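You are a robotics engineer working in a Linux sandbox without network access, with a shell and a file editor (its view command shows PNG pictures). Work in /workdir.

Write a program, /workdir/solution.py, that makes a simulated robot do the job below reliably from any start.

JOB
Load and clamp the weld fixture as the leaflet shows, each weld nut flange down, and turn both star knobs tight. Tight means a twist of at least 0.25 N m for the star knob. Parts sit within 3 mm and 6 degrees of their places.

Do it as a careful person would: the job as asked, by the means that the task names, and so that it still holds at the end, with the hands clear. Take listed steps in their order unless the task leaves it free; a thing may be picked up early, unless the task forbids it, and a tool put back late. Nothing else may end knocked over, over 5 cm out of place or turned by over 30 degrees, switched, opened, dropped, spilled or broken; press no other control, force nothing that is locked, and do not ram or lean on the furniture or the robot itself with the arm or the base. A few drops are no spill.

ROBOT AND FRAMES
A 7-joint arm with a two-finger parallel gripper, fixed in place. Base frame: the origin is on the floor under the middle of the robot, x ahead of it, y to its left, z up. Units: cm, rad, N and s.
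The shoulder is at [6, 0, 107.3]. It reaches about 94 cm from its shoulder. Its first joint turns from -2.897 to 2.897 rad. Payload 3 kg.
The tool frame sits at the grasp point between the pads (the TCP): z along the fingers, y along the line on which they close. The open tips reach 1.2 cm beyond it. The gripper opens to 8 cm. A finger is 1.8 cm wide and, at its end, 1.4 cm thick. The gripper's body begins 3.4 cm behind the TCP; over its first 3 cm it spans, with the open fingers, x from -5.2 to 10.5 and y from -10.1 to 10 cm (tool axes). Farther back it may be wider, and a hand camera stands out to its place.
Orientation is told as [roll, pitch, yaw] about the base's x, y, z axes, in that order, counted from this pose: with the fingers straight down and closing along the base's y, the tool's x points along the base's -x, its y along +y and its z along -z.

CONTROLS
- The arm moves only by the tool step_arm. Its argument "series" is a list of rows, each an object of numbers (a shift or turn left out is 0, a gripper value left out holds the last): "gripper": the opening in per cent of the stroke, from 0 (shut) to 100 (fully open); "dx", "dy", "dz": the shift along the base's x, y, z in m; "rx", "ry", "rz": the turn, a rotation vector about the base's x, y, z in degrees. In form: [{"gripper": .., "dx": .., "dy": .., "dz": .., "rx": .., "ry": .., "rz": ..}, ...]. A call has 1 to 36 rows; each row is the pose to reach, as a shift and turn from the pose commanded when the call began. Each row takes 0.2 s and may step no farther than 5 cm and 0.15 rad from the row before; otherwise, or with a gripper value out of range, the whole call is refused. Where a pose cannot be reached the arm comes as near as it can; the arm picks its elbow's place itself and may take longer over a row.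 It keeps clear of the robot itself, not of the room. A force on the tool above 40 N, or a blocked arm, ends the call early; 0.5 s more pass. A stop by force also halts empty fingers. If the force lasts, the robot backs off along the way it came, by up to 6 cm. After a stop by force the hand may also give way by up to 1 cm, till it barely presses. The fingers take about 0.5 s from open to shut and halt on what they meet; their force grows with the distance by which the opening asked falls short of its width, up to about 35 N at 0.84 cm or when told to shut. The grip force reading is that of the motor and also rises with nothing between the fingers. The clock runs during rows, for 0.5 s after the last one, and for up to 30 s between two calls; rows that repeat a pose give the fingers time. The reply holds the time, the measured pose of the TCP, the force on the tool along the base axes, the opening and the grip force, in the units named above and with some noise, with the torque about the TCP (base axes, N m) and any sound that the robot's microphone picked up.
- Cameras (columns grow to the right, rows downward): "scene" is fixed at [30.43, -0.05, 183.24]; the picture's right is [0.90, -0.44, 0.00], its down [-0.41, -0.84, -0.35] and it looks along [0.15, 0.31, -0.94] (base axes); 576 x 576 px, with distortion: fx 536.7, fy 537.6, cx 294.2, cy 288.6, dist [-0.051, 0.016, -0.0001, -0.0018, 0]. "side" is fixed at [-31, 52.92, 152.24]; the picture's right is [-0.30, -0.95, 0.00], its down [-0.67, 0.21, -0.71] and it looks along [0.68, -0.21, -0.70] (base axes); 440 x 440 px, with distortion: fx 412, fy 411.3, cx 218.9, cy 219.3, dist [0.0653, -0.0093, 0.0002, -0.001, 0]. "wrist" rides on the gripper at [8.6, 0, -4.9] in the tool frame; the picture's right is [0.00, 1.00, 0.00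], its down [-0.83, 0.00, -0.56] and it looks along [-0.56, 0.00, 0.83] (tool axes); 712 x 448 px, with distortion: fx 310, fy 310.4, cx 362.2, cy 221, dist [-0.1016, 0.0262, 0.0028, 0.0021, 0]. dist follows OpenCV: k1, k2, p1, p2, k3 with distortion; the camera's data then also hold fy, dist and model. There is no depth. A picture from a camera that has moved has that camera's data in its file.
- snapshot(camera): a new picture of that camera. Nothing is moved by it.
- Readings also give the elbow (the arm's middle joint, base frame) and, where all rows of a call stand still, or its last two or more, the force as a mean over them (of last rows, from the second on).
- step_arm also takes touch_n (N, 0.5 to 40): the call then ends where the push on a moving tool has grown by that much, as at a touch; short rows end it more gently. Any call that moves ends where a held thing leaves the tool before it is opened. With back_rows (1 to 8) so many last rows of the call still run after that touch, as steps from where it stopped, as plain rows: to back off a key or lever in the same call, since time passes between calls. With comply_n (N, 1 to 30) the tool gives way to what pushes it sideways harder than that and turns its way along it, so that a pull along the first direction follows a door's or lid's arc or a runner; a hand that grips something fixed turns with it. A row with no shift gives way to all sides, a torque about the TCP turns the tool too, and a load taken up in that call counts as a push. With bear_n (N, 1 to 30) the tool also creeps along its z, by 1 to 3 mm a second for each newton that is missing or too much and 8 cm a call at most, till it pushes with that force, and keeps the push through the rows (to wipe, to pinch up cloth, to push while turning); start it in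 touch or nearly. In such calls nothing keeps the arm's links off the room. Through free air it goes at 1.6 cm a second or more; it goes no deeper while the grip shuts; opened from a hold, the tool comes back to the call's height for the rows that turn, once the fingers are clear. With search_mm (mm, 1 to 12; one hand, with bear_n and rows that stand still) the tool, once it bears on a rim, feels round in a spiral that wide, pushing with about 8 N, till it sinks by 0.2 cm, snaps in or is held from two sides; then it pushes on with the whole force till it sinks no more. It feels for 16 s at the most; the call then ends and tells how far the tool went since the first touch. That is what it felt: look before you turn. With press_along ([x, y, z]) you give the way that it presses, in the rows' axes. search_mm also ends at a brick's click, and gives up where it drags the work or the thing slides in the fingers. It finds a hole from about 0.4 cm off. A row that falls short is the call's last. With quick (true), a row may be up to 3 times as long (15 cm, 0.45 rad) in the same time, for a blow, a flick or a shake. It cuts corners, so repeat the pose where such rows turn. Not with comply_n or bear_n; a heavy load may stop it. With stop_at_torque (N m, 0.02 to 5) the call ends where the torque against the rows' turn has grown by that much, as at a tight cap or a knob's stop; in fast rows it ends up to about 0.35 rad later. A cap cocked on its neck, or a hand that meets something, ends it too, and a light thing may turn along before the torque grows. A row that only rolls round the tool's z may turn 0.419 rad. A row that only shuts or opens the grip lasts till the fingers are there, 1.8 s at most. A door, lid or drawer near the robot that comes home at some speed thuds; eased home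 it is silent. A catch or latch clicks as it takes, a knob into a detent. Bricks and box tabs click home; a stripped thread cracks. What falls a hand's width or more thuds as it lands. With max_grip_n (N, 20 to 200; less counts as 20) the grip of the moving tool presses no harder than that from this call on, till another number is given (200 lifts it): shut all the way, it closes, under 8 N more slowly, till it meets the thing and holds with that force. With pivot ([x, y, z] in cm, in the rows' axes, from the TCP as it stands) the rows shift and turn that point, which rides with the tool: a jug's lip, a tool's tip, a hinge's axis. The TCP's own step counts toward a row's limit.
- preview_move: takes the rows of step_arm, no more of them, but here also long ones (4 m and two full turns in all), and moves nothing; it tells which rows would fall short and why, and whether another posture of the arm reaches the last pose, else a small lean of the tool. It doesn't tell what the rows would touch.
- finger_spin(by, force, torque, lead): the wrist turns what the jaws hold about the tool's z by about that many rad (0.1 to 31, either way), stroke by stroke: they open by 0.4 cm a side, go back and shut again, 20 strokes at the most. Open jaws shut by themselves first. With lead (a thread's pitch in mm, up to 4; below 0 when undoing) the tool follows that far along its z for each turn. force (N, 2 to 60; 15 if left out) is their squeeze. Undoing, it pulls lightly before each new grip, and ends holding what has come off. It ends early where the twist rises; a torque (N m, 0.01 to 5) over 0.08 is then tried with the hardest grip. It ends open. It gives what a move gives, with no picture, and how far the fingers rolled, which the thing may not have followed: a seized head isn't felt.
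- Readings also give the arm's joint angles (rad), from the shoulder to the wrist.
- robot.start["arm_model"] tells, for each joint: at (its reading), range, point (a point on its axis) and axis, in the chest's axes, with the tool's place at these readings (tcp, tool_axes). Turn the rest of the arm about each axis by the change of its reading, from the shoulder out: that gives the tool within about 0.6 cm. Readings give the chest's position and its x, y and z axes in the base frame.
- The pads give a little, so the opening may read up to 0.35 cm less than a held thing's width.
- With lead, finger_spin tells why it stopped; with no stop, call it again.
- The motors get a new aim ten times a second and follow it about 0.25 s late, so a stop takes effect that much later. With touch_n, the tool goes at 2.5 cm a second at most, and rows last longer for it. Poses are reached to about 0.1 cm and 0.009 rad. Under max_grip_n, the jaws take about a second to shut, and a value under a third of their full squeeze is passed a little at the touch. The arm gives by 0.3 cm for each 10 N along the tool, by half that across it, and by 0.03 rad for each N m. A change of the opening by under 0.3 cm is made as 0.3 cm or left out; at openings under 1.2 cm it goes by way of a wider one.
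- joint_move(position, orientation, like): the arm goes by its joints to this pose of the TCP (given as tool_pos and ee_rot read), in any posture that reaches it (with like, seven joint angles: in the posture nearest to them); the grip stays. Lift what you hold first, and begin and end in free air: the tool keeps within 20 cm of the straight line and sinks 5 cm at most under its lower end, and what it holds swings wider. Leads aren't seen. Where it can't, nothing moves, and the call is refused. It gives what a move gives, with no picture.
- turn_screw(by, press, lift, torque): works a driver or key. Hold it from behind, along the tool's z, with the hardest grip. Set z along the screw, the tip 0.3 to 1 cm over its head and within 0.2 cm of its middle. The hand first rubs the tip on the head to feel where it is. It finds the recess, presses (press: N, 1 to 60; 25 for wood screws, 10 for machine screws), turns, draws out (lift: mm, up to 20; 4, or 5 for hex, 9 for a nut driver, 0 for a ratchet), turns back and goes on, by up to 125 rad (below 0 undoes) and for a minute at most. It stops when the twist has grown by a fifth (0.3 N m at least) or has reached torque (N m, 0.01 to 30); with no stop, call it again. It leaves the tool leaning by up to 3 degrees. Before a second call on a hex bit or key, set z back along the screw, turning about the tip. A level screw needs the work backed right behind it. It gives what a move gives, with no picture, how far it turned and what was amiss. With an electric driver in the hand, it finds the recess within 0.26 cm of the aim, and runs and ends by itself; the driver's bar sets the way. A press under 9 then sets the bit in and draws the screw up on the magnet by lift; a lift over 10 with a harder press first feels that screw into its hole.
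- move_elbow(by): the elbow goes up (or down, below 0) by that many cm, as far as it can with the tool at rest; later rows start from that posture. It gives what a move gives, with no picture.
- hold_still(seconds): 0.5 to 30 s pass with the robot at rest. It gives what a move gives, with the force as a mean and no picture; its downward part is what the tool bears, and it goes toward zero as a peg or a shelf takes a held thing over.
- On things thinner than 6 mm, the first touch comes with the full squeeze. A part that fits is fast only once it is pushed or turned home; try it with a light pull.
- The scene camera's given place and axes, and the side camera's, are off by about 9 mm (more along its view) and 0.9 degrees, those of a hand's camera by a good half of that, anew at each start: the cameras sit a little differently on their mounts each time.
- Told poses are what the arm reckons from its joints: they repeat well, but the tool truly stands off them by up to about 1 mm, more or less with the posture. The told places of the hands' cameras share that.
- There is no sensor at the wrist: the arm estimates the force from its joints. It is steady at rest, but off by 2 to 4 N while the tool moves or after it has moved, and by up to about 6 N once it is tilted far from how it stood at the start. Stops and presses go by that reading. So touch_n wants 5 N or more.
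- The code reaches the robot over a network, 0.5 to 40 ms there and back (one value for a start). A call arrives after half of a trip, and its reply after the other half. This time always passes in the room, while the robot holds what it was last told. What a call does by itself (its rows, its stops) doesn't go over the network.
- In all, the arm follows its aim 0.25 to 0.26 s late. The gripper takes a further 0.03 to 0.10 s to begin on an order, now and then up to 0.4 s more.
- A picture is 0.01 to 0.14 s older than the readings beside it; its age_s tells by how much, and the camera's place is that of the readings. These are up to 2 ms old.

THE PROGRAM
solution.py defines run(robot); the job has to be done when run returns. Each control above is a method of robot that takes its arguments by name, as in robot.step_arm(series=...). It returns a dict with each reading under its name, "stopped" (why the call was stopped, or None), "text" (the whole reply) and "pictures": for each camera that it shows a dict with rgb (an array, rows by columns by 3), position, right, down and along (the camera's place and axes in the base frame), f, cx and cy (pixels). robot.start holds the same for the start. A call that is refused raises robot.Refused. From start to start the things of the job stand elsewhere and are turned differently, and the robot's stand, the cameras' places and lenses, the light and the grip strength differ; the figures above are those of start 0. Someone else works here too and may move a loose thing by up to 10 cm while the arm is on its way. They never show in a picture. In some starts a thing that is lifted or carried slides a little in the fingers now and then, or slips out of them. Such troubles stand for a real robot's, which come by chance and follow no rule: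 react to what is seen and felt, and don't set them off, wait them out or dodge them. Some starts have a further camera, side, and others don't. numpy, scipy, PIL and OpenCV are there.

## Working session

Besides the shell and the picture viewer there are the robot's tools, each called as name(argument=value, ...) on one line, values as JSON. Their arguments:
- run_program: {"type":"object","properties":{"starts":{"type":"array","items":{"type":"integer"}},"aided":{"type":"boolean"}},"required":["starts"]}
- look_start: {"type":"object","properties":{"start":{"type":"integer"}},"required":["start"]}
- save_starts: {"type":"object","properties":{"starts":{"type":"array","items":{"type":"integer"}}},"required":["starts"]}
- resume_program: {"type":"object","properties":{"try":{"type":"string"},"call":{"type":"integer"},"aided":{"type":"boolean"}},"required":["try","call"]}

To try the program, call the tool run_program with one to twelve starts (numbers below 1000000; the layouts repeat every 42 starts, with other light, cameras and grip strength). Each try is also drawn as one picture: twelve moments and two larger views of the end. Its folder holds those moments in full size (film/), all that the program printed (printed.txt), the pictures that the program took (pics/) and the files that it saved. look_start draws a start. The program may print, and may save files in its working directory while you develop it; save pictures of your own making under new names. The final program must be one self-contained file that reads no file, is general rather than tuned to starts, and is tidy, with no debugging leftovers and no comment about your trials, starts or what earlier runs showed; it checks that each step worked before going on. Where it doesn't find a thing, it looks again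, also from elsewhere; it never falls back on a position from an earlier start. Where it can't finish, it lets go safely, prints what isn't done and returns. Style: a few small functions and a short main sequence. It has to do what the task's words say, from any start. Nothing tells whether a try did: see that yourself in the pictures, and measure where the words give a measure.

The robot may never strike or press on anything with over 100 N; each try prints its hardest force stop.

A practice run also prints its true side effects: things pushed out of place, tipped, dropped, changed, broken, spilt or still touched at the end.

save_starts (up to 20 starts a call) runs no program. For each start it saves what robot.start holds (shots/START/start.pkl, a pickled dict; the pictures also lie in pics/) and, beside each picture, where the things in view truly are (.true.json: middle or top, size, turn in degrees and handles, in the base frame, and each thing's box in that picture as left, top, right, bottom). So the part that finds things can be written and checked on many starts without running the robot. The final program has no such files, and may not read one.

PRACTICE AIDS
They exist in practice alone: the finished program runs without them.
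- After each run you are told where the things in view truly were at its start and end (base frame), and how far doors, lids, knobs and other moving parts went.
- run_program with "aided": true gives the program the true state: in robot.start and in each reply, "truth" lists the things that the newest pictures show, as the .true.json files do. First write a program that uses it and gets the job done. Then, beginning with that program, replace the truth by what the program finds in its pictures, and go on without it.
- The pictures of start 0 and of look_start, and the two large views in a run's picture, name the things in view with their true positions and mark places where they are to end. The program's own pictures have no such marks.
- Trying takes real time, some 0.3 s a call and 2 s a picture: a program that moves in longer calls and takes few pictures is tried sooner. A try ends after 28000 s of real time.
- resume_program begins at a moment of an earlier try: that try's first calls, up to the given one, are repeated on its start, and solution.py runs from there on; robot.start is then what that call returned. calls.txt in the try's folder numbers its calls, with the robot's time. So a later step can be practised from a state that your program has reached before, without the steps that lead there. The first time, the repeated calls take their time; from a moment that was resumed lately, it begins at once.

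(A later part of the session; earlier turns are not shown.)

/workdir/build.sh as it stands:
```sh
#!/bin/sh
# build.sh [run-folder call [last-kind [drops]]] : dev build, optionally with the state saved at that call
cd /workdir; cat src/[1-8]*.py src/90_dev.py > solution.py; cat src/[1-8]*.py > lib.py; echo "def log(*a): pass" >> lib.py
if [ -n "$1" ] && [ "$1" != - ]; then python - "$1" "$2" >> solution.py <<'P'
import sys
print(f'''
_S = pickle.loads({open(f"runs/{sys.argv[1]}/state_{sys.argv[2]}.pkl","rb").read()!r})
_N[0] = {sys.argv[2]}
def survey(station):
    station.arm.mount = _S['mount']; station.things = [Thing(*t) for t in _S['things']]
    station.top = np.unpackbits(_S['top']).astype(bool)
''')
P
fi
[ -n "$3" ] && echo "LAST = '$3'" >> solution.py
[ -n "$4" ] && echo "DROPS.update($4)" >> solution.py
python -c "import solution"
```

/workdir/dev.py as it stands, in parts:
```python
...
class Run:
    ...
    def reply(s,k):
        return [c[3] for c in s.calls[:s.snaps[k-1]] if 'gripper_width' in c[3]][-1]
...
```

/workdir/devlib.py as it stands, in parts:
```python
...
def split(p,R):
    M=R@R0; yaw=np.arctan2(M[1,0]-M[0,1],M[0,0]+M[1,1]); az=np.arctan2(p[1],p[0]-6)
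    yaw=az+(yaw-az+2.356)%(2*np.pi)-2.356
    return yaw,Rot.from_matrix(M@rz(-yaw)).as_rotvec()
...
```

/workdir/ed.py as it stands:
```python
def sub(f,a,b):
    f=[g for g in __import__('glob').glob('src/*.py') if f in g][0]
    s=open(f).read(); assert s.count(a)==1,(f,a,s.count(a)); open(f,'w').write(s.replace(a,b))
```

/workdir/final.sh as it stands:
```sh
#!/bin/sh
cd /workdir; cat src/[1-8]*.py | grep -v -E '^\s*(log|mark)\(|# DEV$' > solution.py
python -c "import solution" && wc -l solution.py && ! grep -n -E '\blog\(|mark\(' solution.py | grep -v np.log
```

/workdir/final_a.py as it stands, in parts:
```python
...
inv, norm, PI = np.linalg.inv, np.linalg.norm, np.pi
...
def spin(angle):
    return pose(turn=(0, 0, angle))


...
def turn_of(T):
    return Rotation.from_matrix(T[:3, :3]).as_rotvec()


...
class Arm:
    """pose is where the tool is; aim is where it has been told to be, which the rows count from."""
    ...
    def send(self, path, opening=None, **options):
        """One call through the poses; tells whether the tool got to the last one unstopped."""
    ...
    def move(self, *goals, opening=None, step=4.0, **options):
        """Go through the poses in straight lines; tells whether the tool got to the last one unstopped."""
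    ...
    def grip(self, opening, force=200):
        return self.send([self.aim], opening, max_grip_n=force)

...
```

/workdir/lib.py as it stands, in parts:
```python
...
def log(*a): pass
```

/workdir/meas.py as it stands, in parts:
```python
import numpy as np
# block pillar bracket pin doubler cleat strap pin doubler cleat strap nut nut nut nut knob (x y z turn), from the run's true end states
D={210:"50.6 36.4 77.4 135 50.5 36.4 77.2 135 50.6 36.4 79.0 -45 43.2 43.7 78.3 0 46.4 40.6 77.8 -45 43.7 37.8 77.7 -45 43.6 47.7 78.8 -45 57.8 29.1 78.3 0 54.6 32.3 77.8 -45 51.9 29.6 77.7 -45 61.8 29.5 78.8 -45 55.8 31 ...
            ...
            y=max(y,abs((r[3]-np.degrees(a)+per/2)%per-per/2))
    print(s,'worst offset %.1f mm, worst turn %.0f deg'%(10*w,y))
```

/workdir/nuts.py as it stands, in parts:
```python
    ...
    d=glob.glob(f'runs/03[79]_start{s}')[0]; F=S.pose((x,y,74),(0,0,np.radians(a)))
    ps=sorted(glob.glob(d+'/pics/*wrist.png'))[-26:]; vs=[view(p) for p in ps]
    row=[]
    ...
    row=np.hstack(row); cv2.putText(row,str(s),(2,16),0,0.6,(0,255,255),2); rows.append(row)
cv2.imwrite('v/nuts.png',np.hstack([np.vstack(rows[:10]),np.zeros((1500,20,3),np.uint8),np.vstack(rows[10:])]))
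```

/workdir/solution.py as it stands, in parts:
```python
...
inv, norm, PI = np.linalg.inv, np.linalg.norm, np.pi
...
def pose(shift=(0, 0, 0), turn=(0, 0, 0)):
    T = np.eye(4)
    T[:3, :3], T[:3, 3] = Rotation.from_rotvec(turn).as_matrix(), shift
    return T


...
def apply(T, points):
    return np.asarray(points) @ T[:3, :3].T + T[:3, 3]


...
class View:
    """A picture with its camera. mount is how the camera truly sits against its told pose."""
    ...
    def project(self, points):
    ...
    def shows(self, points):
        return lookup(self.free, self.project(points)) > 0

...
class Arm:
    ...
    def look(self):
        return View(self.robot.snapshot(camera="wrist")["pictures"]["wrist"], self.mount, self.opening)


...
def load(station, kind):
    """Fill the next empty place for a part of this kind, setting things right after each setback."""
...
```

```bash
cd /workdir && cat > meas2.py <<'E'
import numpy as np,glob,json,cv2,solution as S
D={297:"43.5 43.5 77.4 -45 43.5 43.5 77.2 -45 43.5 43.5 79.0 -45 50.7 36.2 78.3 0 39.4 47.6 77.8 135 36.7 44.8 77.7 -45 54.6 36.5 78.8 -43 36.2 50.8 78.3 0 47.5 39.4 77.8 -46 44.8 36.7 77.7 -45 36.6 54.6 78.8 -45 38.3 48.6 78.9 0 40.4 46.5 78.9 0 46.5 40.4 78.9 0 48.6 38.4 78.9 0 55.5 37.4 80.4 0",
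300:"50.6 29.3 77.4 -45 50.5 29.3 77.2 -45 50.6 29.3 79.0 -45 57.8 22.1 78.3 0 46.4 33.5 77.8 134 51.8 22.5 77.7 -45 43.7 40.6 78.8 -45 43.3 36.6 78.3 0 54.6 25.3 77.8 -45 43.7 30.7 77.7 -45 61.7 22.4 78.8 -44 53.6 26.4 78.9 0 45.3 34.5 78.9 0 55.7 24.2 78.9 0 47.5 32.4 78.9 0 44.5 41.4 80.4 0",
302:"39.9 47.1 77.4 -45 39.9 47.1 77.2 135 39.9 47.0 79.0 -45 47.2 39.8 78.3 0 44.1 42.8 77.8 -45 41.2 40.2 77.7 -45 51.2 40.1 78.8 -45 32.7 54.4 78.3 0 35.8 51.2 77.8 -45 33.1 48.4 77.7 -45 33.1 58.2 78.8 -45 34.8 52.1 78.9 0 43.0 44.0 78.9 0 45.1 41.9 78.9 0 36.9 50.1 78.9 0 33.9 59.0 80.4 0",
305:"32.8 47.0 77.4 -45 32.8 47.0 77.2 135 32.7 47.0 79.0 -45 40.1 39.7 78.3 0 36.9 42.9 77.8 135 34.2 40.1 77.7 -46 44.0 40.1 78.8 -45 25.6 54.3 78.3 0 28.7 51.1 77.8 -45 26.0 48.4 77.7 -45 26.0 58.1 78.8 -43 35.9 44.0 78.9 0 38.0 41.8 78.9 0 29.8 50.0 78.9 0 27.7 52.1 78.9 0 26.8 59.0 80.4 0",
307:"66.6 0.0 77.4 90 66.5 0.0 77.2 -90 66.6 0.1 79.0 -90 66.5 -10.3 78.3 0 66.5 5.8 77.8 90 62.6 -5.8 77.7 -90 69.6 12.8 78.8 -90 66.5 10.3 78.3 0 66.6 -5.7 77.8 90 62.5 5.8 77.7 -90 69.5 -12.7 78.8 -90 66.5 7.4 78.9 0 66.5 -4.3 78.9 0 66.4 4.3 78.9 0 66.5 -7.3 78.9 0 70.7 12.8 80.4 0",
309:"50.6 29.3 77.4 -45 50.6 29.3 77.2 135 50.6 29.3 79.0 -45 43.3 36.6 78.3 0 46.4 33.5 77.8 135 43.6 30.7 77.7 -45 43.7 40.5 78.8 -45 57.9 22.0 78.3 0 54.6 25.2 77.8 135 51.9 22.4 77.7 -45 61.8 22.4 78.8 -45 55.7 24.2 78.9 0 45.4 34.5 78.9 0 53.6 26.3 78.9 0 47.5 32.4 78.9 0 44.5 41.4 80.4 0",
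311:"36.4 43.5 77.4 -45 36.3 43.5 77.2 -45 36.4 43.4 79.0 -45 43.7 36.2 78.3 0 32.3 47.5 77.8 -45 37.8 36.6 77.7 -45 29.5 54.7 78.8 -45 29.1 50.8 78.3 0 40.6 39.4 77.8 135 29.5 44.8 77.7 -44 47.6 36.6 78.8 -45 33.4 46.5 78.9 0 31.3 48.6 78.9 0 39.5 40.4 78.9 0 41.6 38.3 78.9 0 30.3 55.5 80.4 0",
313:"39.9 39.9 77.4 -45 39.9 40.0 77.2 -45 39.9 40.0 79.0 -45 47.2 32.7 78.3 0 35.8 44.0 77.8 -45 33.1 41.2 77.7 -45 33.1 51.2 78.8 -45 32.6 47.2 78.3 0 44.0 35.9 77.8 135 41.4 33.1 77.7 -44 51.2 33.0 78.8 -45 43.0 36.9 78.9 0 34.8 45.1 78.9 0 45.1 34.7 78.9 0 36.9 43.0 78.9 0 33.9 52.0 80.4 0",
315:"50.6 43.5 77.4 -45 50.6 43.4 77.2 135 50.5 43.5 79.0 -45 57.8 36.1 78.3 0 46.4 47.6 77.8 135 43.7 44.8 77.7 -45 61.8 36.5 78.8 -45 43.3 50.8 78.3 0 54.6 39.4 77.8 -45 51.9 36.6 77.7 -45 43.6 54.6 78.8 -45 53.6 40.5 78.9 0 45.4 48.7 78.9 0 47.5 46.6 78.9 0 55.7 38.3 78.9 0 44.5 55.5 80.4 0",
316:"40.0 40.0 77.4 -45 39.9 40.0 77.2 -45 40.0 39.9 79.0 -44 47.2 32.7 78.3 0 35.8 44.1 77.8 135 41.3 33.1 77.7 -45 51.2 33.1 78.8 -45 32.7 47.3 78.3 0 44.0 35.9 77.8 -45 33.0 41.3 77.7 -45 33.0 51.2 78.8 -45 34.8 45.1 78.9 0 36.9 43.0 78.9 0 45.1 34.7 78.9 0 43.0 36.9 78.9 0 33.9 52.0 80.4 0"}
K="block pillar bracket pin doubler cleat strap pin doubler cleat strap nut nut nut nut knob".split()
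P=dict(block=[(0,0,77.35)],pillar=[(0,0,77.2)],bracket=[(0,0,78.95)],pin=[(10.3,0,78.28)],doubler=[(5.8,0,77.75)],cleat=[(5.8,-3.93,77.65)],strap=[(12.8,3.01,78.75)],nut=[(4.3,0,78.9),(7.3,0,78.9)],knob=[(12.8,4.2,80.4)])
def view(p):
    j=json.load(open(p[:-3]+'json')); j['rgb']=cv2.imread(p); return S.View(j,opening=5)
rows=[]
for s,t in D.items():
    A=np.array(t.split(),float).reshape(-1,4); a=np.radians(np.round(A[2,3]/45)*45); o=(A[3,:2]+A[7,:2])/2
    R=np.array([[np.cos(a),np.sin(a)],[-np.sin(a),np.cos(a)]]); w=y=0
    for k,r in zip(K,A):
        q=R@(r[:2]-o); w=max(w,min(np.linalg.norm([abs(q[0])-p[0],q[1]-p[1],r[2]-p[2]]) for p in P[k]))
        if k not in('pin','nut','knob'):
            per=180 if k in('block','pillar','doubler') else 360
            y=max(y,abs((r[3]-np.degrees(a)+per/2)%per-per/2))
    d=f'runs/041_start{s}'; C=[l.split() for l in open(d+'/calls.txt') if l[0].isdigit()]
    sn=[int(c[0]) for c in C if c[-1]=='snapshot']; gaps=[(b-a_) for a_,b in zip(sn,sn[1:]) if b-a_>25]
    print(s,'worst offset %.1f mm, worst turn %.0f deg'%(10*w,y),'strokes ~',[g//4 for g in gaps],'tightening ends at call',sn[-1]-3)
    F=S.pose((*o,74),(0,0,a)); ps=sorted(glob.glob(d+'/pics/*wrist.png'))[-14:]; vs=[view(p) for p in ps]; row=[]
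    for pt,rad in [((nx,0,4.9),2.1) for nx in(-7.3,-4.3,4.3,7.3)]+[((-12.8,4.2,6),4.5),((12.8,4.2,6),4.5)]:
        Q=S.apply(F,[pt])
        def cost(v):
            e=v.camera[:3,3]-Q[0]; u=v.project(Q)[0]; n=np.linalg.norm(e)
            return abs(n-13)+100*(not(v.shows(Q)[0] and 70<u[0]<640 and 50<u[1]<390))+10*abs(e[2]/n-0.72)+30*(u[1]>290)
        if rad>3:
            ids=[int(p.split('/')[-1][:3]) for p in ps]; i=[k for k in range(1,14) if ids[k]-ids[k-1]>40][0 if pt[0]<0 else -1]; v=vs[i]
        else: v=min(vs,key=cost)
        u=v.project(Q)[0]; r=int(310*rad/np.linalg.norm(v.camera[:3,3]-Q[0]))
        row.append(cv2.resize(cv2.getRectSubPix(v.rgb,(2*r,2*r),tuple(u)),(140,140),interpolation=cv2.INTER_CUBIC))
    row=np.hstack(row); cv2.putText(row,str(s),(2,16),0,0.6,(0,255,255),2); rows.append(row)
cv2.imwrite('v/nuts.png',np.hstack([np.vstack(rows[:5]),np.zeros((700,20,3),np.uint8),np.vstack(rows[5:])]))
E
python meas2.py; md5sum solution.py runs/041_start297/solution.py
```

```text
297 worst offset 1.4 mm, worst turn 2 deg strokes ~ [20, 20] tightening ends at call 598
300 worst offset 1.1 mm, worst turn 1 deg strokes ~ [20, 20] tightening ends at call 466
302 worst offset 2.1 mm, worst turn 0 deg strokes ~ [21, 20] tightening ends at call 544
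305 worst offset 1.6 mm, worst turn 2 deg strokes ~ [20, 20] tightening ends at call 469
307 worst offset 1.5 mm, worst turn 0 deg strokes ~ [20, 20] tightening ends at call 442
309 worst offset 1.5 mm, worst turn 0 deg strokes ~ [20, 20] tightening ends at call 413
311 worst offset 1.1 mm, worst turn 1 deg strokes ~ [20, 20] tightening ends at call 555
313 worst offset 1.9 mm, worst turn 1 deg strokes ~ [20, 20] tightening ends at call 405
315 worst offset 1.1 mm, worst turn 0 deg strokes ~ [20, 20] tightening ends at call 460
316 worst offset 1.4 mm, worst turn 1 deg strokes ~ [20, 20] tightening ends at call 467
97cf1a297a9ba31c1eb3bb7da0fb9781  solution.py
97cf1a297a9ba31c1eb3bb7da0fb9781  runs/041_start297/solution.py
```

View /workdir/v/nuts.png

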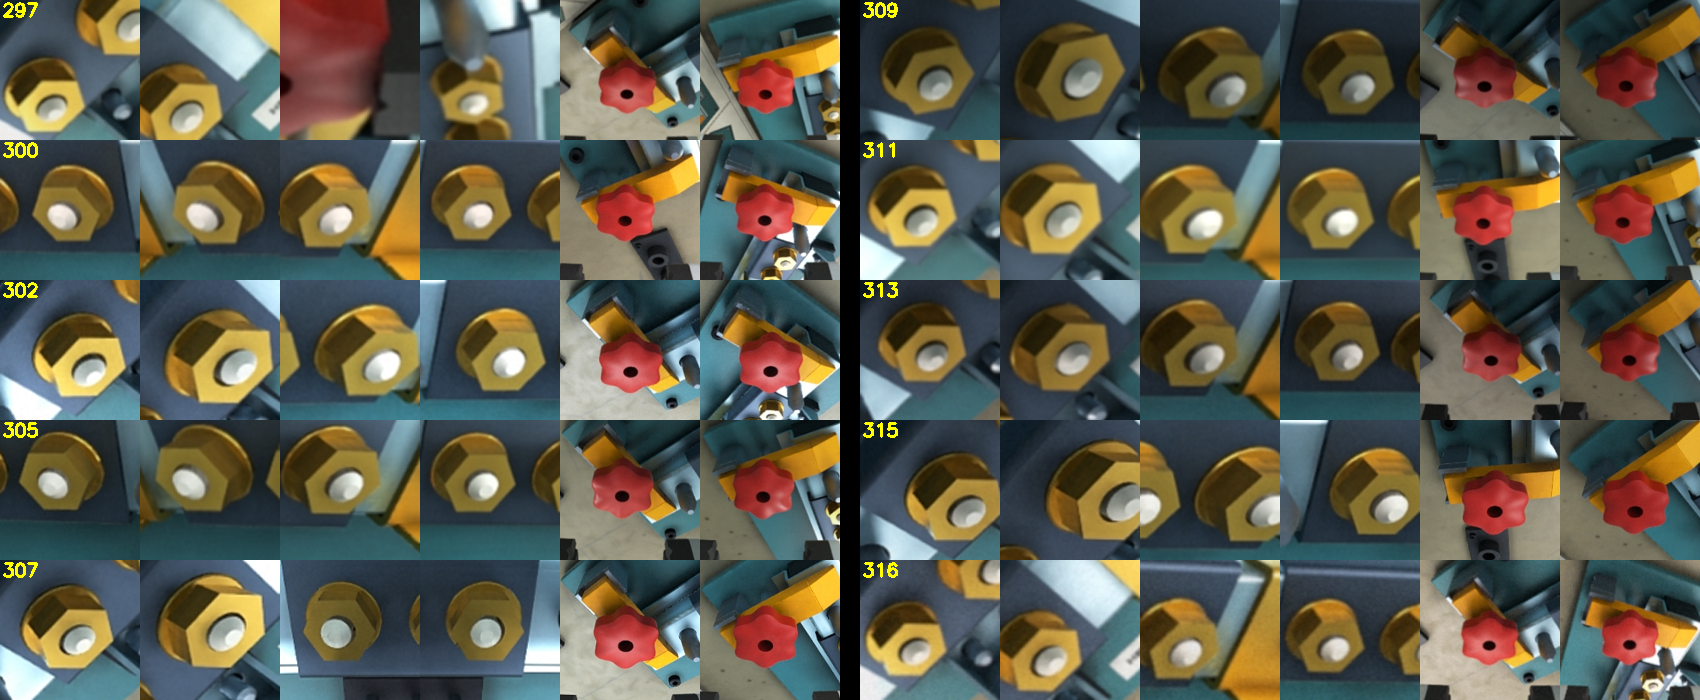

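```bash
cd /workdir && cp solution.py final_b.py && python - <<'E'
import cv2,glob
p=sorted(glob.glob('runs/041_start297/pics/*wrist.png'))[-1]
cv2.imwrite('v/j.png',cv2.resize(cv2.imread(p)[150:448,290:712],None,fx=2,fy=2,interpolation=cv2.INTER_CUBIC))
E
cat > solution.py <<'E'
def run(robot):
    print(robot.start["text"][:1500])
E
```

```text
(no output)
```

resume_program(try="041_start313", call=405)

```text
start 313: the program ran to its end; ended at 836 s after 0 calls; force stops 0; side effects: wf knob1 is still touched; picture: runs/042_start313/film.png
truly, at the start (base frame, cm): backing block middle [11.4, 53.4, 76.0], turned 49.0 degrees; hinge pillar middle [30.6, 27.9, 74.9], turned -46.0 degrees; door stay bracket middle [57.2, -4.6, 75.9], turned 153.0 degrees; pilot pin middle [4.9, 44.8, 76.5], turned 29.0 degrees; hinge doubler middle [11.5, 42.5, 74.7], turned 52.0 degrees; angle cleat middle [61.6, 10.7, 75.2], turned -114.0 degrees; clamp strap middle [64.4, 32.0, 74.6], turned -110.0 degrees; pilot pin middle [23.8, 47.9, 76.5], turned 78.0 degrees; hinge doubler middle [-8.0, 65.0, 74.7], turned -179.0 degrees; angle cleat middle [73.3, 16.4, 75.2], turned 58.0 degrees; clamp strap middle [49.2, 3.1, 74.6], turned -30.0 degrees; weld nut middle [14.9, 72.7, 74.5], turned -62.0 degrees; weld nut middle [25.8, 71.6, 74.5], turned 60.0 degrees; weld nut middle [41.0, 55.2, 74.5], turned 111.0 degrees; weld nut middle [1.7, 53.3, 74.5], turned -111.0 degrees; star knob middle [54.4, 23.1, 75.0], turned 79.0 degrees
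truly, at the end (base frame, cm): backing block middle [39.9, 39.9, 77.4], turned -45.0 degrees; hinge pillar middle [39.9, 40.0, 77.2], turned -45.0 degrees; door stay bracket middle [39.9, 40.0, 79.0], turned -45.0 degrees; pilot pin middle [47.2, 32.7, 78.3], turned -15.0 degrees; hinge doubler middle [35.8, 44.0, 77.8], turned -45.0 degrees; angle cleat middle [33.1, 41.2, 77.7], turned -45.0 degrees; clamp strap middle [33.1, 51.2, 78.8], turned -45.0 degrees; pilot pin middle [32.6, 47.2, 78.3], turned 76.0 degrees; hinge doubler middle [44.0, 35.9, 77.8], turned 135.0 degrees; angle cleat middle [41.4, 33.1, 77.7], turned -44.0 degrees; clamp strap middle [51.2, 33.0, 78.8], turned -45.0 degrees; weld nut middle [43.0, 36.9, 78.9], turned -105.0 degrees; weld nut middle [34.8, 45.1, 78.9], turned 15.0 degrees; weld nut middle [45.1, 34.7, 78.9], turned -165.0 degrees; weld nut middle [36.9, 43.0, 78.9], turned -165.0 degrees; star knob middle [33.9, 52.0, 80.4], turned 124.0 degrees
t: 835.9
tool_pos: [51.95, 33.84, 81.28]
ee_rot: [0.0, 0.002, 1.677]
wrist_force: [-3.4, -1.4, 2.1]
ft_torque: [-0.05, -0.38, -0.44]
gripper_width: 3.31
gripper_force: 28.9
joint angles: [0.67, 0.49, -0.033, 2.135, 0.03, 0.518, -1.061]
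elbow: [23.5, 13.6, 131.32]
joints allow a turn about the tool's z of: [3.84, -3.316]
chest position: [0.01, 0.0, 107.3]
chest axes: [[1.0, 0.0, 0.0], [0.0, 1.0, 0.0], [0.0, 0.0, 1.0]]
stopped in row 3: the torque grew by the amount asked; the commanded pose is now the measured one
```

```bash
cd /workdir && cp final_b.py solution.py && md5sum solution.py runs/041_start313/solution.py
```

```text
97cf1a297a9ba31c1eb3bb7da0fb9781  solution.py
97cf1a297a9ba31c1eb3bb7da0fb9781  runs/041_start313/solution.py
```

View /workdir/v/j.png

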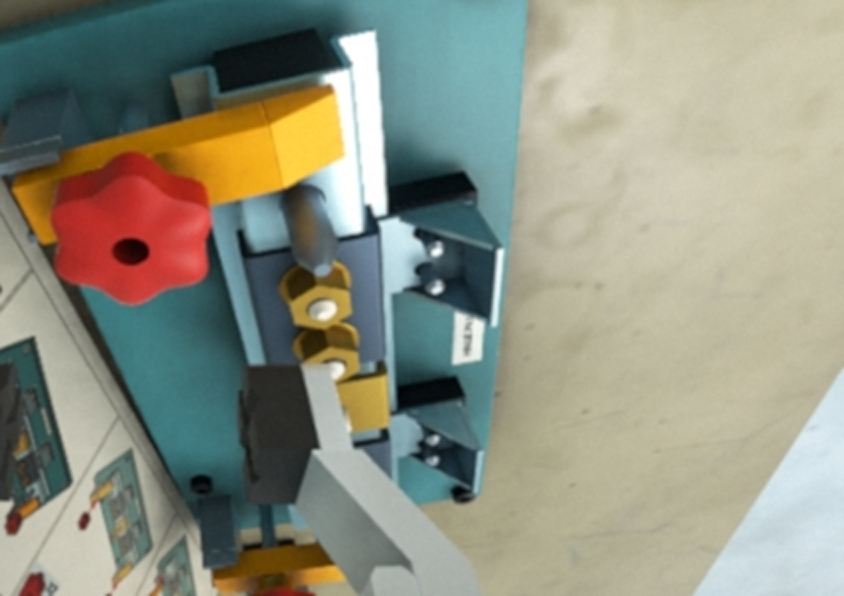

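```bash
cd /workdir && grep -n -B1 -A1 'log(' src/40_job.py | grep -i -A2 -B2 'stroke\|torque' | head -20; for s in 100 102 103; do grep -i 'stroke' runs/035_start$s/printed.txt | cut -c1-170 | sed -n '1p;10p;16,22p'; echo; done; grep -l -i 'torque' runs/*/printed.txt | head -20
```

```text
--
259-            turned = -turn_of(inv(T) @ arm.pose @ inv(grip))[2]
260:            log('stroke', _, turned, (arm.pose @ inv(grip) - target)[:3, 3], arm.reply['wrist_force'], arm.reply['ft_torque'], arm.opening, (arm.reply['stopped'] or '')[:60])
261-            need(not stops or arm.reply["stopped"], "the hand can't follow the stroke")
--
285-        T, score = max((fit(views, thing.shape, T, slack, station.things) for T in starts), key=lambda f: f[1])



runs/005_start0/printed.txt
runs/009_start14/printed.txt
runs/038_start219/printed.txt
runs/042_start313/printed.txt
```

```bash
cd /workdir && ls runs/035_start100 runs/036_start131 | head -20; cat src/90_dev.py | head -30; grep -i -n 'torque' runs/005_start0/printed.txt runs/009_start14/printed.txt | cut -c1-260 | tail -24
```

```text
runs/035_start100:
calls.pkl
calls.txt
film
film.png
log.txt
pics
printed.txt
solution.py
state_103.pkl
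state_115.pkl
state_128.pkl
state_140.pkl
state_152.pkl
state_164.pkl
state_177.pkl
state_190.pkl
state_202.pkl
state_215.pkl
state_244.pkl


import pickle
def _f(x):
    if isinstance(x, (float, np.floating)): return f'{x:.2f}'
    if isinstance(x, np.ndarray) or (isinstance(x, (list, tuple)) and x and isinstance(x[0], (int, float, np.floating))): return '[' + ' '.join(f'{v:.2f}' for v in np.ravel(x)) + ']'
    return str(x)
_N = [0, 0]
def log(*a):
    open('log.txt', 'a').write(f'{_N[0]}/{_N[1]} ' + ' '.join(map(_f, a)) + '\n')
def mark(station, *a):
    log('=====', *a, 't', station.arm.reply['t'], 'q', station.arm.reply.get('joint angles'))
    pickle.dump(dict(mount=station.arm.mount, top=np.packbits(station.top), things=[(t.kind, t.pose, t.loose) for t in station.things]), open(f'state_{_N[0]}.pkl', 'wb'))
class Spy:
    def __init__(s, r): s.r, s.start, s.calls, s.Refused = r, r.start, [], r.Refused
    def __getattr__(s, name):
        def f(**k):
            o = getattr(s.r, name)(**k); _N[0] += 1; _N[1] += name == 'snapshot'
            s.calls.append((_N[0], name, k, {a: b for a, b in o.items() if a != 'pictures'}))
            return o
        return f
_run = run
def run(robot):
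    spy = Spy(robot)
    try: _run(spy)
    finally: pickle.dump(spy.calls, open('calls.pkl', 'wb'))

DROPS = {}      # kind -> list of (fraction of the way to the seat, lean, roll, height), or 'random'
_insert = insert
def insert(station, target):
runs/005_start0/printed.txt:5:ft_torque: [-0.16, -0.25, 0.04]
runs/005_start0/printed.txt:13:{'stopped': <class 'NoneType'>, 'text': <class 'str'>, 't': <class 'float'>, 'tool_pos': <class 'list'>, 'ee_rot': <class 'list'>, 'wrist_force': <class 'list'>, 'ft_torque': <class 'list'>, 'gripper_width': <class 'float'>, 'gri
runs/009_start14/printed.txt:7:ft_torque: [-0.16, 0.05, 0.04]
```

```bash
cd /workdir && grep ' stroke ' runs/035_start100/log.txt | cut -c1-170 | sed -n '1p;10p;16,20p'; python - <<'E'
import glob,pickle,numpy as np
from scipy.spatial.transform import Rotation
for f in sorted(glob.glob('runs/035_start*/calls.pkl'))[:11]:
    C=pickle.load(open(f,'rb')); out=[]
    for i,(n,name,k,o) in enumerate(C):
        if 'stop_at_torque' in k and o['stopped']:
            nxt=C[i+1][3]
            out.append(f"[{o['stopped'][11:17]} {'T' if 'torque' in o['stopped'] else '?'} tz {o['ft_torque'][2]:+.2f} before {C[i-1][3]['ft_torque'][2]:+.2f} open {nxt['ft_torque'][2]:+.2f} dyaw {np.degrees(o['ee_rot'][2]-C[i-1][3]['ee_rot'][2]):+.0f}]")
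    print(f[14:17],' '.join(out))
E
```

```text
254/67 stroke 0 2.09 [0.03 0.05 0.72] [2.10 3.10 0.80] [-0.10 -0.09 0.09] 3.29 
290/67 stroke 9 2.11 [0.05 0.05 0.37] [1.20 1.20 1.70] [-0.27 -0.16 0.15] 3.29 
314/67 stroke 15 2.10 [0.05 0.06 0.08] [3.50 1.50 1.60] [-0.32 -0.09 0.11] 3.29 
318/67 stroke 16 2.10 [0.02 0.03 0.07] [-1.70 0.20 1.80] [-0.29 -0.19 0.10] 3.29 
322/67 stroke 17 2.10 [0.03 0.05 0.02] [0.40 -0.10 2.90] [-0.08 -0.41 0.17] 3.29 
326/67 stroke 18 0.57 [-0.03 0.07 -0.01] [-1.00 0.50 0.40] [-0.11 -0.20 -0.28] 3.32 stopped in row 6: the torque grew by the amount asked; the c
330/67 stroke 19 0.04 [-0.03 0.02 -0.01] [-1.00 2.60 0.70] [0.13 -0.23 -0.29] 3.32 stopped in row 2: the torque grew by the amount asked; the c
100 [row 6: T tz -0.28 before +0.10 open +0.06 dyaw -33] [row 2: T tz -0.29 before +0.14 open -0.09 dyaw -3] [row 5: T tz -0.39 before +0.11 open -0.05 dyaw -31] [row 2: T tz -0.32 before +0.03 open +0.09 dyaw -2]
101 [row 4: T tz -0.23 before -0.09 open -0.01 dyaw -25] [row 3: T tz -0.44 before +0.01 open -0.08 dyaw -13] [row 5: T tz -0.41 before -0.09 open -0.08 dyaw -30] [row 3: T tz -0.32 before +0.00 open -0.06 dyaw -5]
102 [row 3: T tz -0.10 before -0.26 open +0.02 dyaw -15] [row 3: T tz -0.27 before -0.13 open -0.07 dyaw -12] [row 5: T tz -0.10 before +0.02 open +0.17 dyaw -31] [row 3: T tz -0.49 before -0.25 open +0.03 dyaw -5]
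103 [row 6: T tz -0.39 before -0.01 open -0.08 dyaw -32] [row 3: T tz -0.30 before -0.13 open +0.02 dyaw -5] [row 7: T tz -0.07 before +0.06 open -0.24 dyaw -41] [row 3: T tz +0.39 before +0.28 open +0.00 dyaw -5]
104 [row 5: T tz -0.23 before -0.03 open +0.11 dyaw -28] [row 3: T tz -0.37 before +0.08 open +0.00 dyaw -5] [row 6: T tz +0.20 before +0.15 open +0.15 dyaw -38] [row 2: T tz +0.29 before +0.03 open +0.01 dyaw -1]
105 [row 3: T tz -0.23 before -0.13 open +0.12 dyaw -18] [row 3: T tz -0.33 before +0.01 open -0.06 dyaw -13] [row 6: T tz -0.16 before +0.17 open +0.02 dyaw -36] [row 2: T tz -0.52 before -0.01 open +0.12 dyaw -2]
106 [row 7: T tz -0.49 before -0.11 open -0.09 dyaw -40] [row 3: T tz -0.43 before +0.06 open -0.05 dyaw +348] [row 5: T tz -0.26 before +0.00 open -0.10 dyaw -30] [row 2: T tz -0.39 before -0.06 open +0.00 dyaw -3]
107 [row 5: T tz -0.29 before -0.02 open -0.02 dyaw -27] [row 3: T tz -0.50 before -0.17 open -0.02 dyaw -6] [row 5: T tz -0.29 before -0.03 open +0.00 dyaw -28] [row 3: T tz -0.38 before -0.11 open +0.02 dyaw -5]
108 [row 5: T tz -0.19 before -0.10 open +0.08 dyaw -28] [row 2: T tz -0.28 before -0.06 open +0.08 dyaw -4] [row 6: T tz -0.35 before +0.08 open +0.07 dyaw -32] [row 2: T tz -0.20 before +0.12 open +0.06 dyaw -3]
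109 [row 4: T tz -0.33 before -0.06 open -0.07 dyaw -25] [row 3: T tz -0.39 before -0.22 open -0.05 dyaw -11] [row 6: T tz -0.58 before +0.11 open -0.09 dyaw -33] [row 3: T tz -0.47 before -0.22 open +0.04 dyaw -5]
110 [row 4: T tz -0.16 before -0.07 open +0.16 dyaw -23] [row 3: T tz -0.24 before +0.01 open -0.04 dyaw -5] [row 5: T tz -0.50 before -0.10 open -0.08 dyaw -30] [row 3: T tz -0.43 before -0.12 open -0.06 dyaw -5]
```

```bash
cd /workdir && cat > probe_tail.py <<'E'


def sweep(arm, step, n, limit):
    T0, out = arm.aim, []
    y0 = arm.reply["ee_rot"][2]
    for k in range(1, n + 1):
        T = T0 @ spin(np.radians(step * k))       # tool z is down: positive = clockwise from above
        arm.send([T] * 3); arm.aim = T
        tz = arm.reply["ft_torque"][2]
        out.append(f"{step*k:.1f}:{-np.degrees(arm.reply['ee_rot'][2]-y0):.1f}/{tz:+.2f}")
        if abs(tz) > limit: break
    print(' '.join(out))


def run(robot):
    arm = Arm(robot)
    arm.grip(4.0); print('open', arm.reply['ft_torque'])
    arm.grip(0, 200); print('shut', arm.reply['ft_torque'], arm.opening)
    sweep(arm, 0.7, 30, 1.6)
    arm.grip(4.0); print('open', arm.reply['ft_torque'])
    arm.grip(0, 200); print('shut', arm.reply['ft_torque'], arm.opening)
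    sweep(arm, -1.5, 30, 2.5)
E
cat final_b.py probe_tail.py > solution.py
```

```text
(no output)
```

resume_program(try="041_start313", call=405)

```text
start 313: the program ran to its end; ended at 909 s after 64 calls; force stops 0; side effects: wf knob1 is still touched; picture: runs/043_start313/film.png
truly, at the start (base frame, cm): backing block middle [11.4, 53.4, 76.0], turned 49.0 degrees; hinge pillar middle [30.6, 27.9, 74.9], turned -46.0 degrees; door stay bracket middle [57.2, -4.6, 75.9], turned 153.0 degrees; pilot pin middle [4.9, 44.8, 76.5], turned 29.0 degrees; hinge doubler middle [11.5, 42.5, 74.7], turned 52.0 degrees; angle cleat middle [61.6, 10.7, 75.2], turned -114.0 degrees; clamp strap middle [64.4, 32.0, 74.6], turned -110.0 degrees; pilot pin middle [23.8, 47.9, 76.5], turned 78.0 degrees; hinge doubler middle [-8.0, 65.0, 74.7], turned -179.0 degrees; angle cleat middle [73.3, 16.4, 75.2], turned 58.0 degrees; clamp strap middle [49.2, 3.1, 74.6], turned -30.0 degrees; weld nut middle [14.9, 72.7, 74.5], turned -62.0 degrees; weld nut middle [25.8, 71.6, 74.5], turned 60.0 degrees; weld nut middle [41.0, 55.2, 74.5], turned 111.0 degrees; weld nut middle [1.7, 53.3, 74.5], turned -111.0 degrees; star knob middle [54.4, 23.1, 75.0], turned 79.0 degrees
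truly, at the end (base frame, cm): hinge pillar middle [39.9, 40.0, 77.2], turned -45.0 degrees; door stay bracket middle [39.9, 40.0, 79.0], turned -45.0 degrees; pilot pin middle [47.2, 32.7, 78.3], turned -15.0 degrees; hinge doubler middle [35.8, 44.0, 77.8], turned -45.0 degrees; angle cleat middle [33.1, 41.2, 77.7], turned -45.0 degrees; clamp strap middle [33.1, 51.2, 78.8], turned -45.0 degrees; pilot pin middle [32.6, 47.2, 78.3], turned 76.0 degrees; hinge doubler middle [44.0, 35.9, 77.8], turned 135.0 degrees; angle cleat middle [41.4, 33.1, 77.7], turned -44.0 degrees; clamp strap middle [51.2, 33.0, 78.8], turned -45.0 degrees; weld nut middle [43.0, 36.9, 78.9], turned -105.0 degrees; weld nut middle [34.8, 45.1, 78.9], turned 15.0 degrees; weld nut middle [45.1, 34.7, 78.9], turned -165.0 degrees; weld nut middle [36.9, 43.0, 78.9], turned -165.0 degrees; star knob middle [33.9, 52.0, 80.4], turned 124.0 degrees; star knob middle [52.0, 33.9, 80.5], turned -60.0 degrees
open [-0.07, -0.24, -0.08]
shut [0.16, -0.19, 0.08] 3.31
0.7:-0.0/-0.28 1.4:0.2/+0.17 2.1:0.7/-0.01 2.8:1.2/+0.29 3.5:1.9/+0.60 4.2:2.5/+0.44 4.9:3.1/+0.34 5.6:3.7/+0.57 6.3:4.4/+0.75 7.0:5.1/+0.58 7.7:5.7/+0.45 8.4:6.3/+0.55 9.1:7.2/+0.84 9.8:7.7/+0.54 10.5:8.5/+0.58 11.2:9.0/+0.72 11.9:9.8/+0.49 12.6:10.7/+0.45 13.3:11.1/+0.48 14.0:11.7/+0.57 14.7:12.5/+0.63 15.4:13.2/+0.93 16.1:13.9/+0.94 16.8:14.6/+0.92 17.5:15.4/+0.66 18.2:16.3/+0.74 18.9:16.8/+0.77 19.6:17.6/+0.81 20.3:18.3/+0.58 21.0:19.0/+0.75
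open [0.1, 0.05, -0.02]
shut [0.3, 0.16, 0.33] 3.46
-1.5:-1.8/+0.67 -3.0:-3.1/+0.42 -4.5:-4.4/+0.40 -6.0:-5.5/-0.15 -7.5:-6.4/-0.48 -9.0:-7.4/-0.51 -10.5:-8.9/-0.54 -12.0:-10.4/-0.57 -13.5:-11.8/-0.60 -15.0:-13.4/-0.64 -16.5:-14.9/-0.56 -18.0:-16.4/-0.51 -19.5:-17.9/-0.56 -21.0:-19.5/-0.61 -22.5:-21.0/-0.67 -24.0:-22.6/-0.57 -25.5:-24.1/-0.47 -27.0:-25.6/-0.52 -28.5:-27.2/-0.56 -30.0:-28.8/-0.47 -31.5:-30.4/-0.36 -33.0:-31.9/-0.20 -34.5:-33.5/-0.15 -36.0:-35.1/-0.38 -37.5:-36.7/-0.26 -39.0:-38.1/-0.29 -40.5:-39.6/-0.12 -42.0:-41.2/-0.29 -43.5:-42.9/-0.17 -45.0:-44.4/-0.18
```

```bash
cd /workdir && cp final_b.py solution.py
```

```text
(no output)
```

```bash
cd /workdir && python - <<'E'
from ed import sub
sub('40','''def tighten(station, target, stroke):
    """Screw the held knob down, stroke by stroke, till it has twice stood the twist; lets go and gives its pose."""
''','''def snug(arm):
    """Turn the held knob on a little, as the hand swings back from a stop, and tell whether it bears a tight twist."""
    arm.move(arm.pose @ spin(0.35))
    twists = []
    for _ in range(3):
        arm.send([arm.aim])
        twists.append(arm.reply["ft_torque"][2])
    log('snug', twists, arm.opening)
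    return np.mean(twists) > TIGHT


def tighten(station, target, stroke):
    """Screw the held knob down, stroke by stroke, till it is tight; lets go and gives its pose."""
''')
E
grep -n 'TWIST' src/*.py; sed -n '/^def tighten/,/^def sits/p' src/40_job.py
```

```text
src/40_job.py:16:PITCH, TWIST = 0.125, 0.6           # of the studs' thread (cm); to which the knobs are turned (N m)
src/40_job.py:269:            stops = 0 if arm.send(path, stop_at_torque=TWIST, touch_n=15) else stops + 1
def tighten(station, target, stroke):
    """Screw the held knob down, stroke by stroke, till it is tight; lets go and gives its pose."""
    arm, grip, stops = station.arm, inv(station.held.pose), 0
    T = pose((arm.pose @ station.held.pose)[:3, 3], turn_of(target))
    lead = PITCH * stroke / (2 * PI)
    try:
        for _ in range(int(12 * 2 * PI / stroke)):
            need(2.9 < arm.opening < 4.1, "the knob is not between the jaws")
            path = [rise(-lead * s) @ T @ spin(-stroke * s) @ grip for s in np.linspace(0, 1, 18)[1:]]
            stops = 0 if arm.send(path, stop_at_torque=TWIST, touch_n=15) else stops + 1
            turned = -turn_of(inv(T) @ arm.pose @ inv(grip))[2]
            log('stroke', _, turned, (arm.pose @ inv(grip) - target)[:3, 3], arm.reply['wrist_force'], arm.reply['ft_torque'], arm.opening, (arm.reply['stopped'] or '')[:60])
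            need(not stops or arm.reply["stopped"], "the hand can't follow the stroke")
            if stops == 2:
                return pose(target[:3, 3], turn_of(T @ spin(-turned)))
            T = rise(-min(lead, (T - target)[2, 3])) @ T @ spin((PI / 6 - turned) % (PI / 3) - PI / 6)
            arm.grip(KNOB_CLEAR)
            arm.move(T @ grip)
            arm.grip(0, 30)
        raise Setback("the knob doesn't get tight")
    finally:
        let_go(station)


def sits(kind, T, goal):
```

```bash
cd /workdir && python - <<'E'
from ed import sub
sub('40','''PITCH, TWIST = 0.125, 0.6           # of the studs' thread (cm); to which the knobs are turned (N m)
''','''PITCH = 0.125                       # of the studs' thread (cm)
TWIST, TIGHT = 0.6, 0.35            # what ends a stroke, and what a tight knob has to bear at rest (N m)
''')
sub('40','''    """Turn the held knob on a little, as the hand swings back from a stop, and tell whether it bears a tight twist."""
    arm.move(arm.pose @ spin(0.35))
''','''    """Turn the held knob on a little, since the hand swings back from a stop; tells whether it is then tight."""
    arm.send([arm.pose @ spin(a) for a in np.linspace(0.05, 0.35, 7)])
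''')
sub('40','''            turned = -turn_of(inv(T) @ arm.pose @ inv(grip))[2]
            log('stroke', _, turned, (arm.pose''','''            log('stroke', _, (arm.pose''')
sub('40','''            if stops == 2:
''','''            tight = stops > 1 and snug(arm)
            turned = -turn_of(inv(T) @ arm.pose @ inv(grip))[2]
            if tight:
''')
E
./final.sh; diff final_b.py solution.py; cp solution.py final_c.py
cat > probe_tail.py <<'E'


def sweep(arm, step, n, limit):
    T0, out = arm.aim, []
    y0 = arm.reply["ee_rot"][2]
    for k in range(1, n + 1):
        T = T0 @ spin(np.radians(step * k))
        arm.send([T]); arm.aim = T
        tz = arm.reply["ft_torque"][2]
        out.append(f"{-np.degrees(arm.reply['ee_rot'][2]-y0):.0f}/{tz:+.2f}/{arm.opening:.2f}")
        if abs(tz) > limit: break
    print(' '.join(out))


def run(robot):
    arm = Arm(robot)
    y0 = arm.reply["ee_rot"][2]
    print('snug', snug(arm), arm.reply['ft_torque'], arm.opening, np.degrees(arm.reply["ee_rot"][2] - y0))
    arm.grip(arm.opening + 0.7); print('open', arm.reply['ft_torque'])
    arm.grip(0, 200); print('shut', arm.reply['ft_torque'], arm.opening)
    sweep(arm, -2, 32, 2.5)
E
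cat final_c.py probe_tail.py > solution.py
```

```text
1516 solution.py
1102c1102,1103
< PITCH, TWIST = 0.125, 0.6           # of the studs' thread (cm); to which the knobs are turned (N m)
---
> PITCH = 0.125                       # of the studs' thread (cm)
> TWIST, TIGHT = 0.6, 0.35            # what ends a stroke, and what a tight knob has to bear at rest (N m)
1324a1326,1335
> def snug(arm):
>     """Turn the held knob on a little, since the hand swings back from a stop; tells whether it is then tight."""
>     arm.send([arm.pose @ spin(a) for a in np.linspace(0.05, 0.35, 7)])
>     twists = []
>     for _ in range(3):
>         arm.send([arm.aim])
>         twists.append(arm.reply["ft_torque"][2])
>     return np.mean(twists) > TIGHT
> 
> 
1326c1337
<     """Screw the held knob down, stroke by stroke, till it has twice stood the twist; lets go and gives its pose."""
---
>     """Screw the held knob down, stroke by stroke, till it is tight; lets go and gives its pose."""
1335d1345
<             turned = -turn_of(inv(T) @ arm.pose @ inv(grip))[2]
1337c1347,1349
<             if stops == 2:
---
>             tight = stops > 1 and snug(arm)
>             turned = -turn_of(inv(T) @ arm.pose @ inv(grip))[2]
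>             if tight:
```

resume_program(try="041_start313", call=405)

```text
start 313: the program ran to its end; ended at 865 s after 38 calls; force stops 0; side effects: wf knob1 is still touched; picture: runs/044_start313/film.png
truly, at the start (base frame, cm): backing block middle [11.4, 53.4, 76.0], turned 49.0 degrees; hinge pillar middle [30.6, 27.9, 74.9], turned -46.0 degrees; door stay bracket middle [57.2, -4.6, 75.9], turned 153.0 degrees; pilot pin middle [4.9, 44.8, 76.5], turned 29.0 degrees; hinge doubler middle [11.5, 42.5, 74.7], turned 52.0 degrees; angle cleat middle [61.6, 10.7, 75.2], turned -114.0 degrees; clamp strap middle [64.4, 32.0, 74.6], turned -110.0 degrees; pilot pin middle [23.8, 47.9, 76.5], turned 78.0 degrees; hinge doubler middle [-8.0, 65.0, 74.7], turned -179.0 degrees; angle cleat middle [73.3, 16.4, 75.2], turned 58.0 degrees; clamp strap middle [49.2, 3.1, 74.6], turned -30.0 degrees; weld nut middle [14.9, 72.7, 74.5], turned -62.0 degrees; weld nut middle [25.8, 71.6, 74.5], turned 60.0 degrees; weld nut middle [41.0, 55.2, 74.5], turned 111.0 degrees; weld nut middle [1.7, 53.3, 74.5], turned -111.0 degrees; star knob middle [54.4, 23.1, 75.0], turned 79.0 degrees
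truly, at the end (base frame, cm): backing block middle [39.9, 39.9, 77.4], turned -45.0 degrees; hinge pillar middle [39.9, 40.0, 77.2], turned -45.0 degrees; door stay bracket middle [39.9, 40.0, 79.0], turned -45.0 degrees; pilot pin middle [47.2, 32.7, 78.3], turned -15.0 degrees; hinge doubler middle [35.8, 44.0, 77.8], turned -45.0 degrees; angle cleat middle [33.1, 41.2, 77.7], turned -45.0 degrees; clamp strap middle [33.1, 51.2, 78.8], turned -45.0 degrees; pilot pin middle [32.6, 47.2, 78.3], turned 76.0 degrees; hinge doubler middle [44.0, 35.9, 77.8], turned 135.0 degrees; angle cleat middle [41.4, 33.1, 77.7], turned -44.0 degrees; clamp strap middle [51.2, 33.0, 78.8], turned -45.0 degrees; weld nut middle [43.0, 36.9, 79.0], turned -105.0 degrees; weld nut middle [34.8, 45.1, 78.9], turned 15.0 degrees; weld nut middle [45.1, 34.7, 79.0], turned -165.0 degrees; weld nut middle [36.9, 43.0, 78.9], turned -165.0 degrees; star knob middle [33.9, 52.0, 80.4], turned 124.0 degrees
snug True [0.14, 0.16, 0.83] 3.35 -18.048170546620927
open [-0.12, -0.19, 0.04]
shut [-0.2, -0.31, 0.37] 3.38
-1/+0.47/3.31 -2/-0.28/3.31 -4/-0.81/3.31 -6/-0.64/3.31 -8/-0.82/3.31 -10/-0.71/3.35 -12/-0.70/3.35 -14/-0.74/3.35 -16/-0.68/3.35 -18/-0.57/3.35 -20/-0.56/3.35 -22/-0.61/3.35 -24/-0.54/3.35 -26/-0.40/3.35 -28/-0.44/3.31 -30/-0.48/3.31 -32/-0.47/3.31 -34/-0.36/3.31 -37/-0.24/3.31 -39/-0.24/3.31 -41/-0.19/3.31 -43/-0.08/3.31 -45/-0.12/3.31 -47/-0.09/3.31 -49/+0.00/3.31 -51/-0.13/3.31 -53/+0.02/3.31 -55/+0.12/3.31 -57/+0.07/3.31 -59/-0.01/3.31 -61/-0.04/3.31 -63/+0.01/3.31
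```

```bash
cd /workdir && cp final_c.py solution.py
```

```text
(no output)
```

```bash
cd /workdir && cat > probe_tail.py <<'E'


def run(robot):
    arm = Arm(robot)
    y0 = arm.reply["ee_rot"][2]
    for k in range(6):
        arm.send([arm.pose @ spin(a) for a in np.linspace(0.05, 0.35, 7)])
        text = arm.reply["text"]
        tw = []
        for _ in range(4):
            arm.send([arm.aim]); tw.append(arm.reply["ft_torque"][2]); text += arm.reply["text"]
        print(k, round(np.degrees(y0 - arm.reply["ee_rot"][2])), np.round(np.mean(tw), 2), arm.opening, arm.reply["gripper_force"],
              [l for l in text.splitlines() if any(w in l.lower() for w in ("sound", "crack", "heard", "stopped"))])
        if arm.opening > 3.7: break
E
cat final_c.py probe_tail.py > solution.py
```

```text
(no output)
```

resume_program(try="041_start313", call=405)

```text
start 313: the program ran to its end; ended at 845 s after 10 calls; force stops 0; side effects: wf knob1 is still touched; picture: runs/045_start313/film.png
truly, at the start (base frame, cm): backing block middle [11.4, 53.4, 76.0], turned 49.0 degrees; hinge pillar middle [30.6, 27.9, 74.9], turned -46.0 degrees; door stay bracket middle [57.2, -4.6, 75.9], turned 153.0 degrees; pilot pin middle [4.9, 44.8, 76.5], turned 29.0 degrees; hinge doubler middle [11.5, 42.5, 74.7], turned 52.0 degrees; angle cleat middle [61.6, 10.7, 75.2], turned -114.0 degrees; clamp strap middle [64.4, 32.0, 74.6], turned -110.0 degrees; pilot pin middle [23.8, 47.9, 76.5], turned 78.0 degrees; hinge doubler middle [-8.0, 65.0, 74.7], turned -179.0 degrees; angle cleat middle [73.3, 16.4, 75.2], turned 58.0 degrees; clamp strap middle [49.2, 3.1, 74.6], turned -30.0 degrees; weld nut middle [14.9, 72.7, 74.5],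 turned -62.0 degrees; weld nut middle [25.8, 71.6, 74.5], turned 60.0 degrees; weld nut middle [41.0, 55.2, 74.5], turned 111.0 degrees; weld nut middle [1.7, 53.3, 74.5], turned -111.0 degrees; star knob middle [54.4, 23.1, 75.0], turned 79.0 degrees
truly, at the end (base frame, cm): backing block middle [39.9, 39.9, 77.4], turned -45.0 degrees; hinge pillar middle [39.9, 40.0, 77.2], turned -45.0 degrees; door stay bracket middle [39.9, 40.0, 79.0], turned -45.0 degrees; pilot pin middle [47.2, 32.7, 78.3], turned -15.0 degrees; hinge doubler middle [35.8, 44.0, 77.8], turned -45.0 degrees; angle cleat middle [33.1, 41.2, 77.7], turned -45.0 degrees; clamp strap middle [33.1, 51.2, 78.8], turned -45.0 degrees; pilot pin middle [32.6, 47.2, 78.3], turned 76.0 degrees; hinge doubler middle [44.0, 35.9, 77.8], turned 135.0 degrees; angle cleat middle [41.4, 33.1, 77.7], turned -44.0 degrees; clamp strap middle [51.2, 33.0, 78.8], turned -45.0 degrees; weld nut middle [43.0, 36.9, 78.9], turned -105.0 degrees; weld nut middle [34.8, 45.1, 78.9], turned 15.0 degrees; weld nut middle [45.1, 34.7, 78.9], turned -165.0 degrees; weld nut middle [36.9, 43.0, 78.9], turned -165.0 degrees; star knob middle [33.9, 52.0, 80.4], turned 124.0 degrees
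0 18 0.75 3.35 29.5 []
1 36 0.44 3.71 28.7 []
```

```bash
cd /workdir && cp final_c.py solution.py
```

```text
(no output)
```

```bash
cd /workdir && python - <<'E'
from ed import sub
sub('40','''    arm.send([arm.pose @ spin(a) for a in np.linspace(0.05, 0.35, 7)])
    twists = []
    for _ in range(3):
        arm.send([arm.aim])
''','''    twists = []
    for T in [arm.pose @ spin(a) for a in (0.12, 0.23, 0.34)]:
        arm.send([T] * 2)
''')
E
./final.sh; cp solution.py final_c.py; sed -n '/^def snug/,/^def sits/p' solution.py; ./build.sh; grep -n '^DROPS' solution.py; tail -3 solution.py
```

```text
1515 solution.py
def snug(arm):
    """Turn the held knob on a little, since the hand swings back from a stop; tells whether it is then tight."""
    twists = []
    for T in [arm.pose @ spin(a) for a in (0.12, 0.23, 0.34)]:
        arm.send([T] * 2)
        twists.append(arm.reply["ft_torque"][2])
    return np.mean(twists) > TIGHT


def tighten(station, target, stroke):
    """Screw the held knob down, stroke by stroke, till it is tight; lets go and gives its pose."""
    arm, grip, stops = station.arm, inv(station.held.pose), 0
    T = pose((arm.pose @ station.held.pose)[:3, 3], turn_of(target))
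    lead = PITCH * stroke / (2 * PI)
    try:
        for _ in range(int(12 * 2 * PI / stroke)):
            need(2.9 < arm.opening < 4.1, "the knob is not between the jaws")
            path = [rise(-lead * s) @ T @ spin(-stroke * s) @ grip for s in np.linspace(0, 1, 18)[1:]]
            stops = 0 if arm.send(path, stop_at_torque=TWIST, touch_n=15) else stops + 1
            need(not stops or arm.reply["stopped"], "the hand can't follow the stroke")
            tight = stops > 1 and snug(arm)
            turned = -turn_of(inv(T) @ arm.pose @ inv(grip))[2]
            if tight:
                return pose(target[:3, 3], turn_of(T @ spin(-turned)))
            T = rise(-min(lead, (T - target)[2, 3])) @ T @ spin((PI / 6 - turned) % (PI / 3) - PI / 6)
            arm.grip(KNOB_CLEAR)
            arm.move(T @ grip)
            arm.grip(0, 30)
        raise Setback("the knob doesn't get tight")
    finally:
        let_go(station)


def sits(kind, T, goal):
1566:DROPS = {}      # kind -> list of (fraction of the way to the seat, lean, roll, height), or 'random'
        return Arm.send(arm, path, opening, **o)
    arm.send = send
    return _tighten(station, target, stroke)
```

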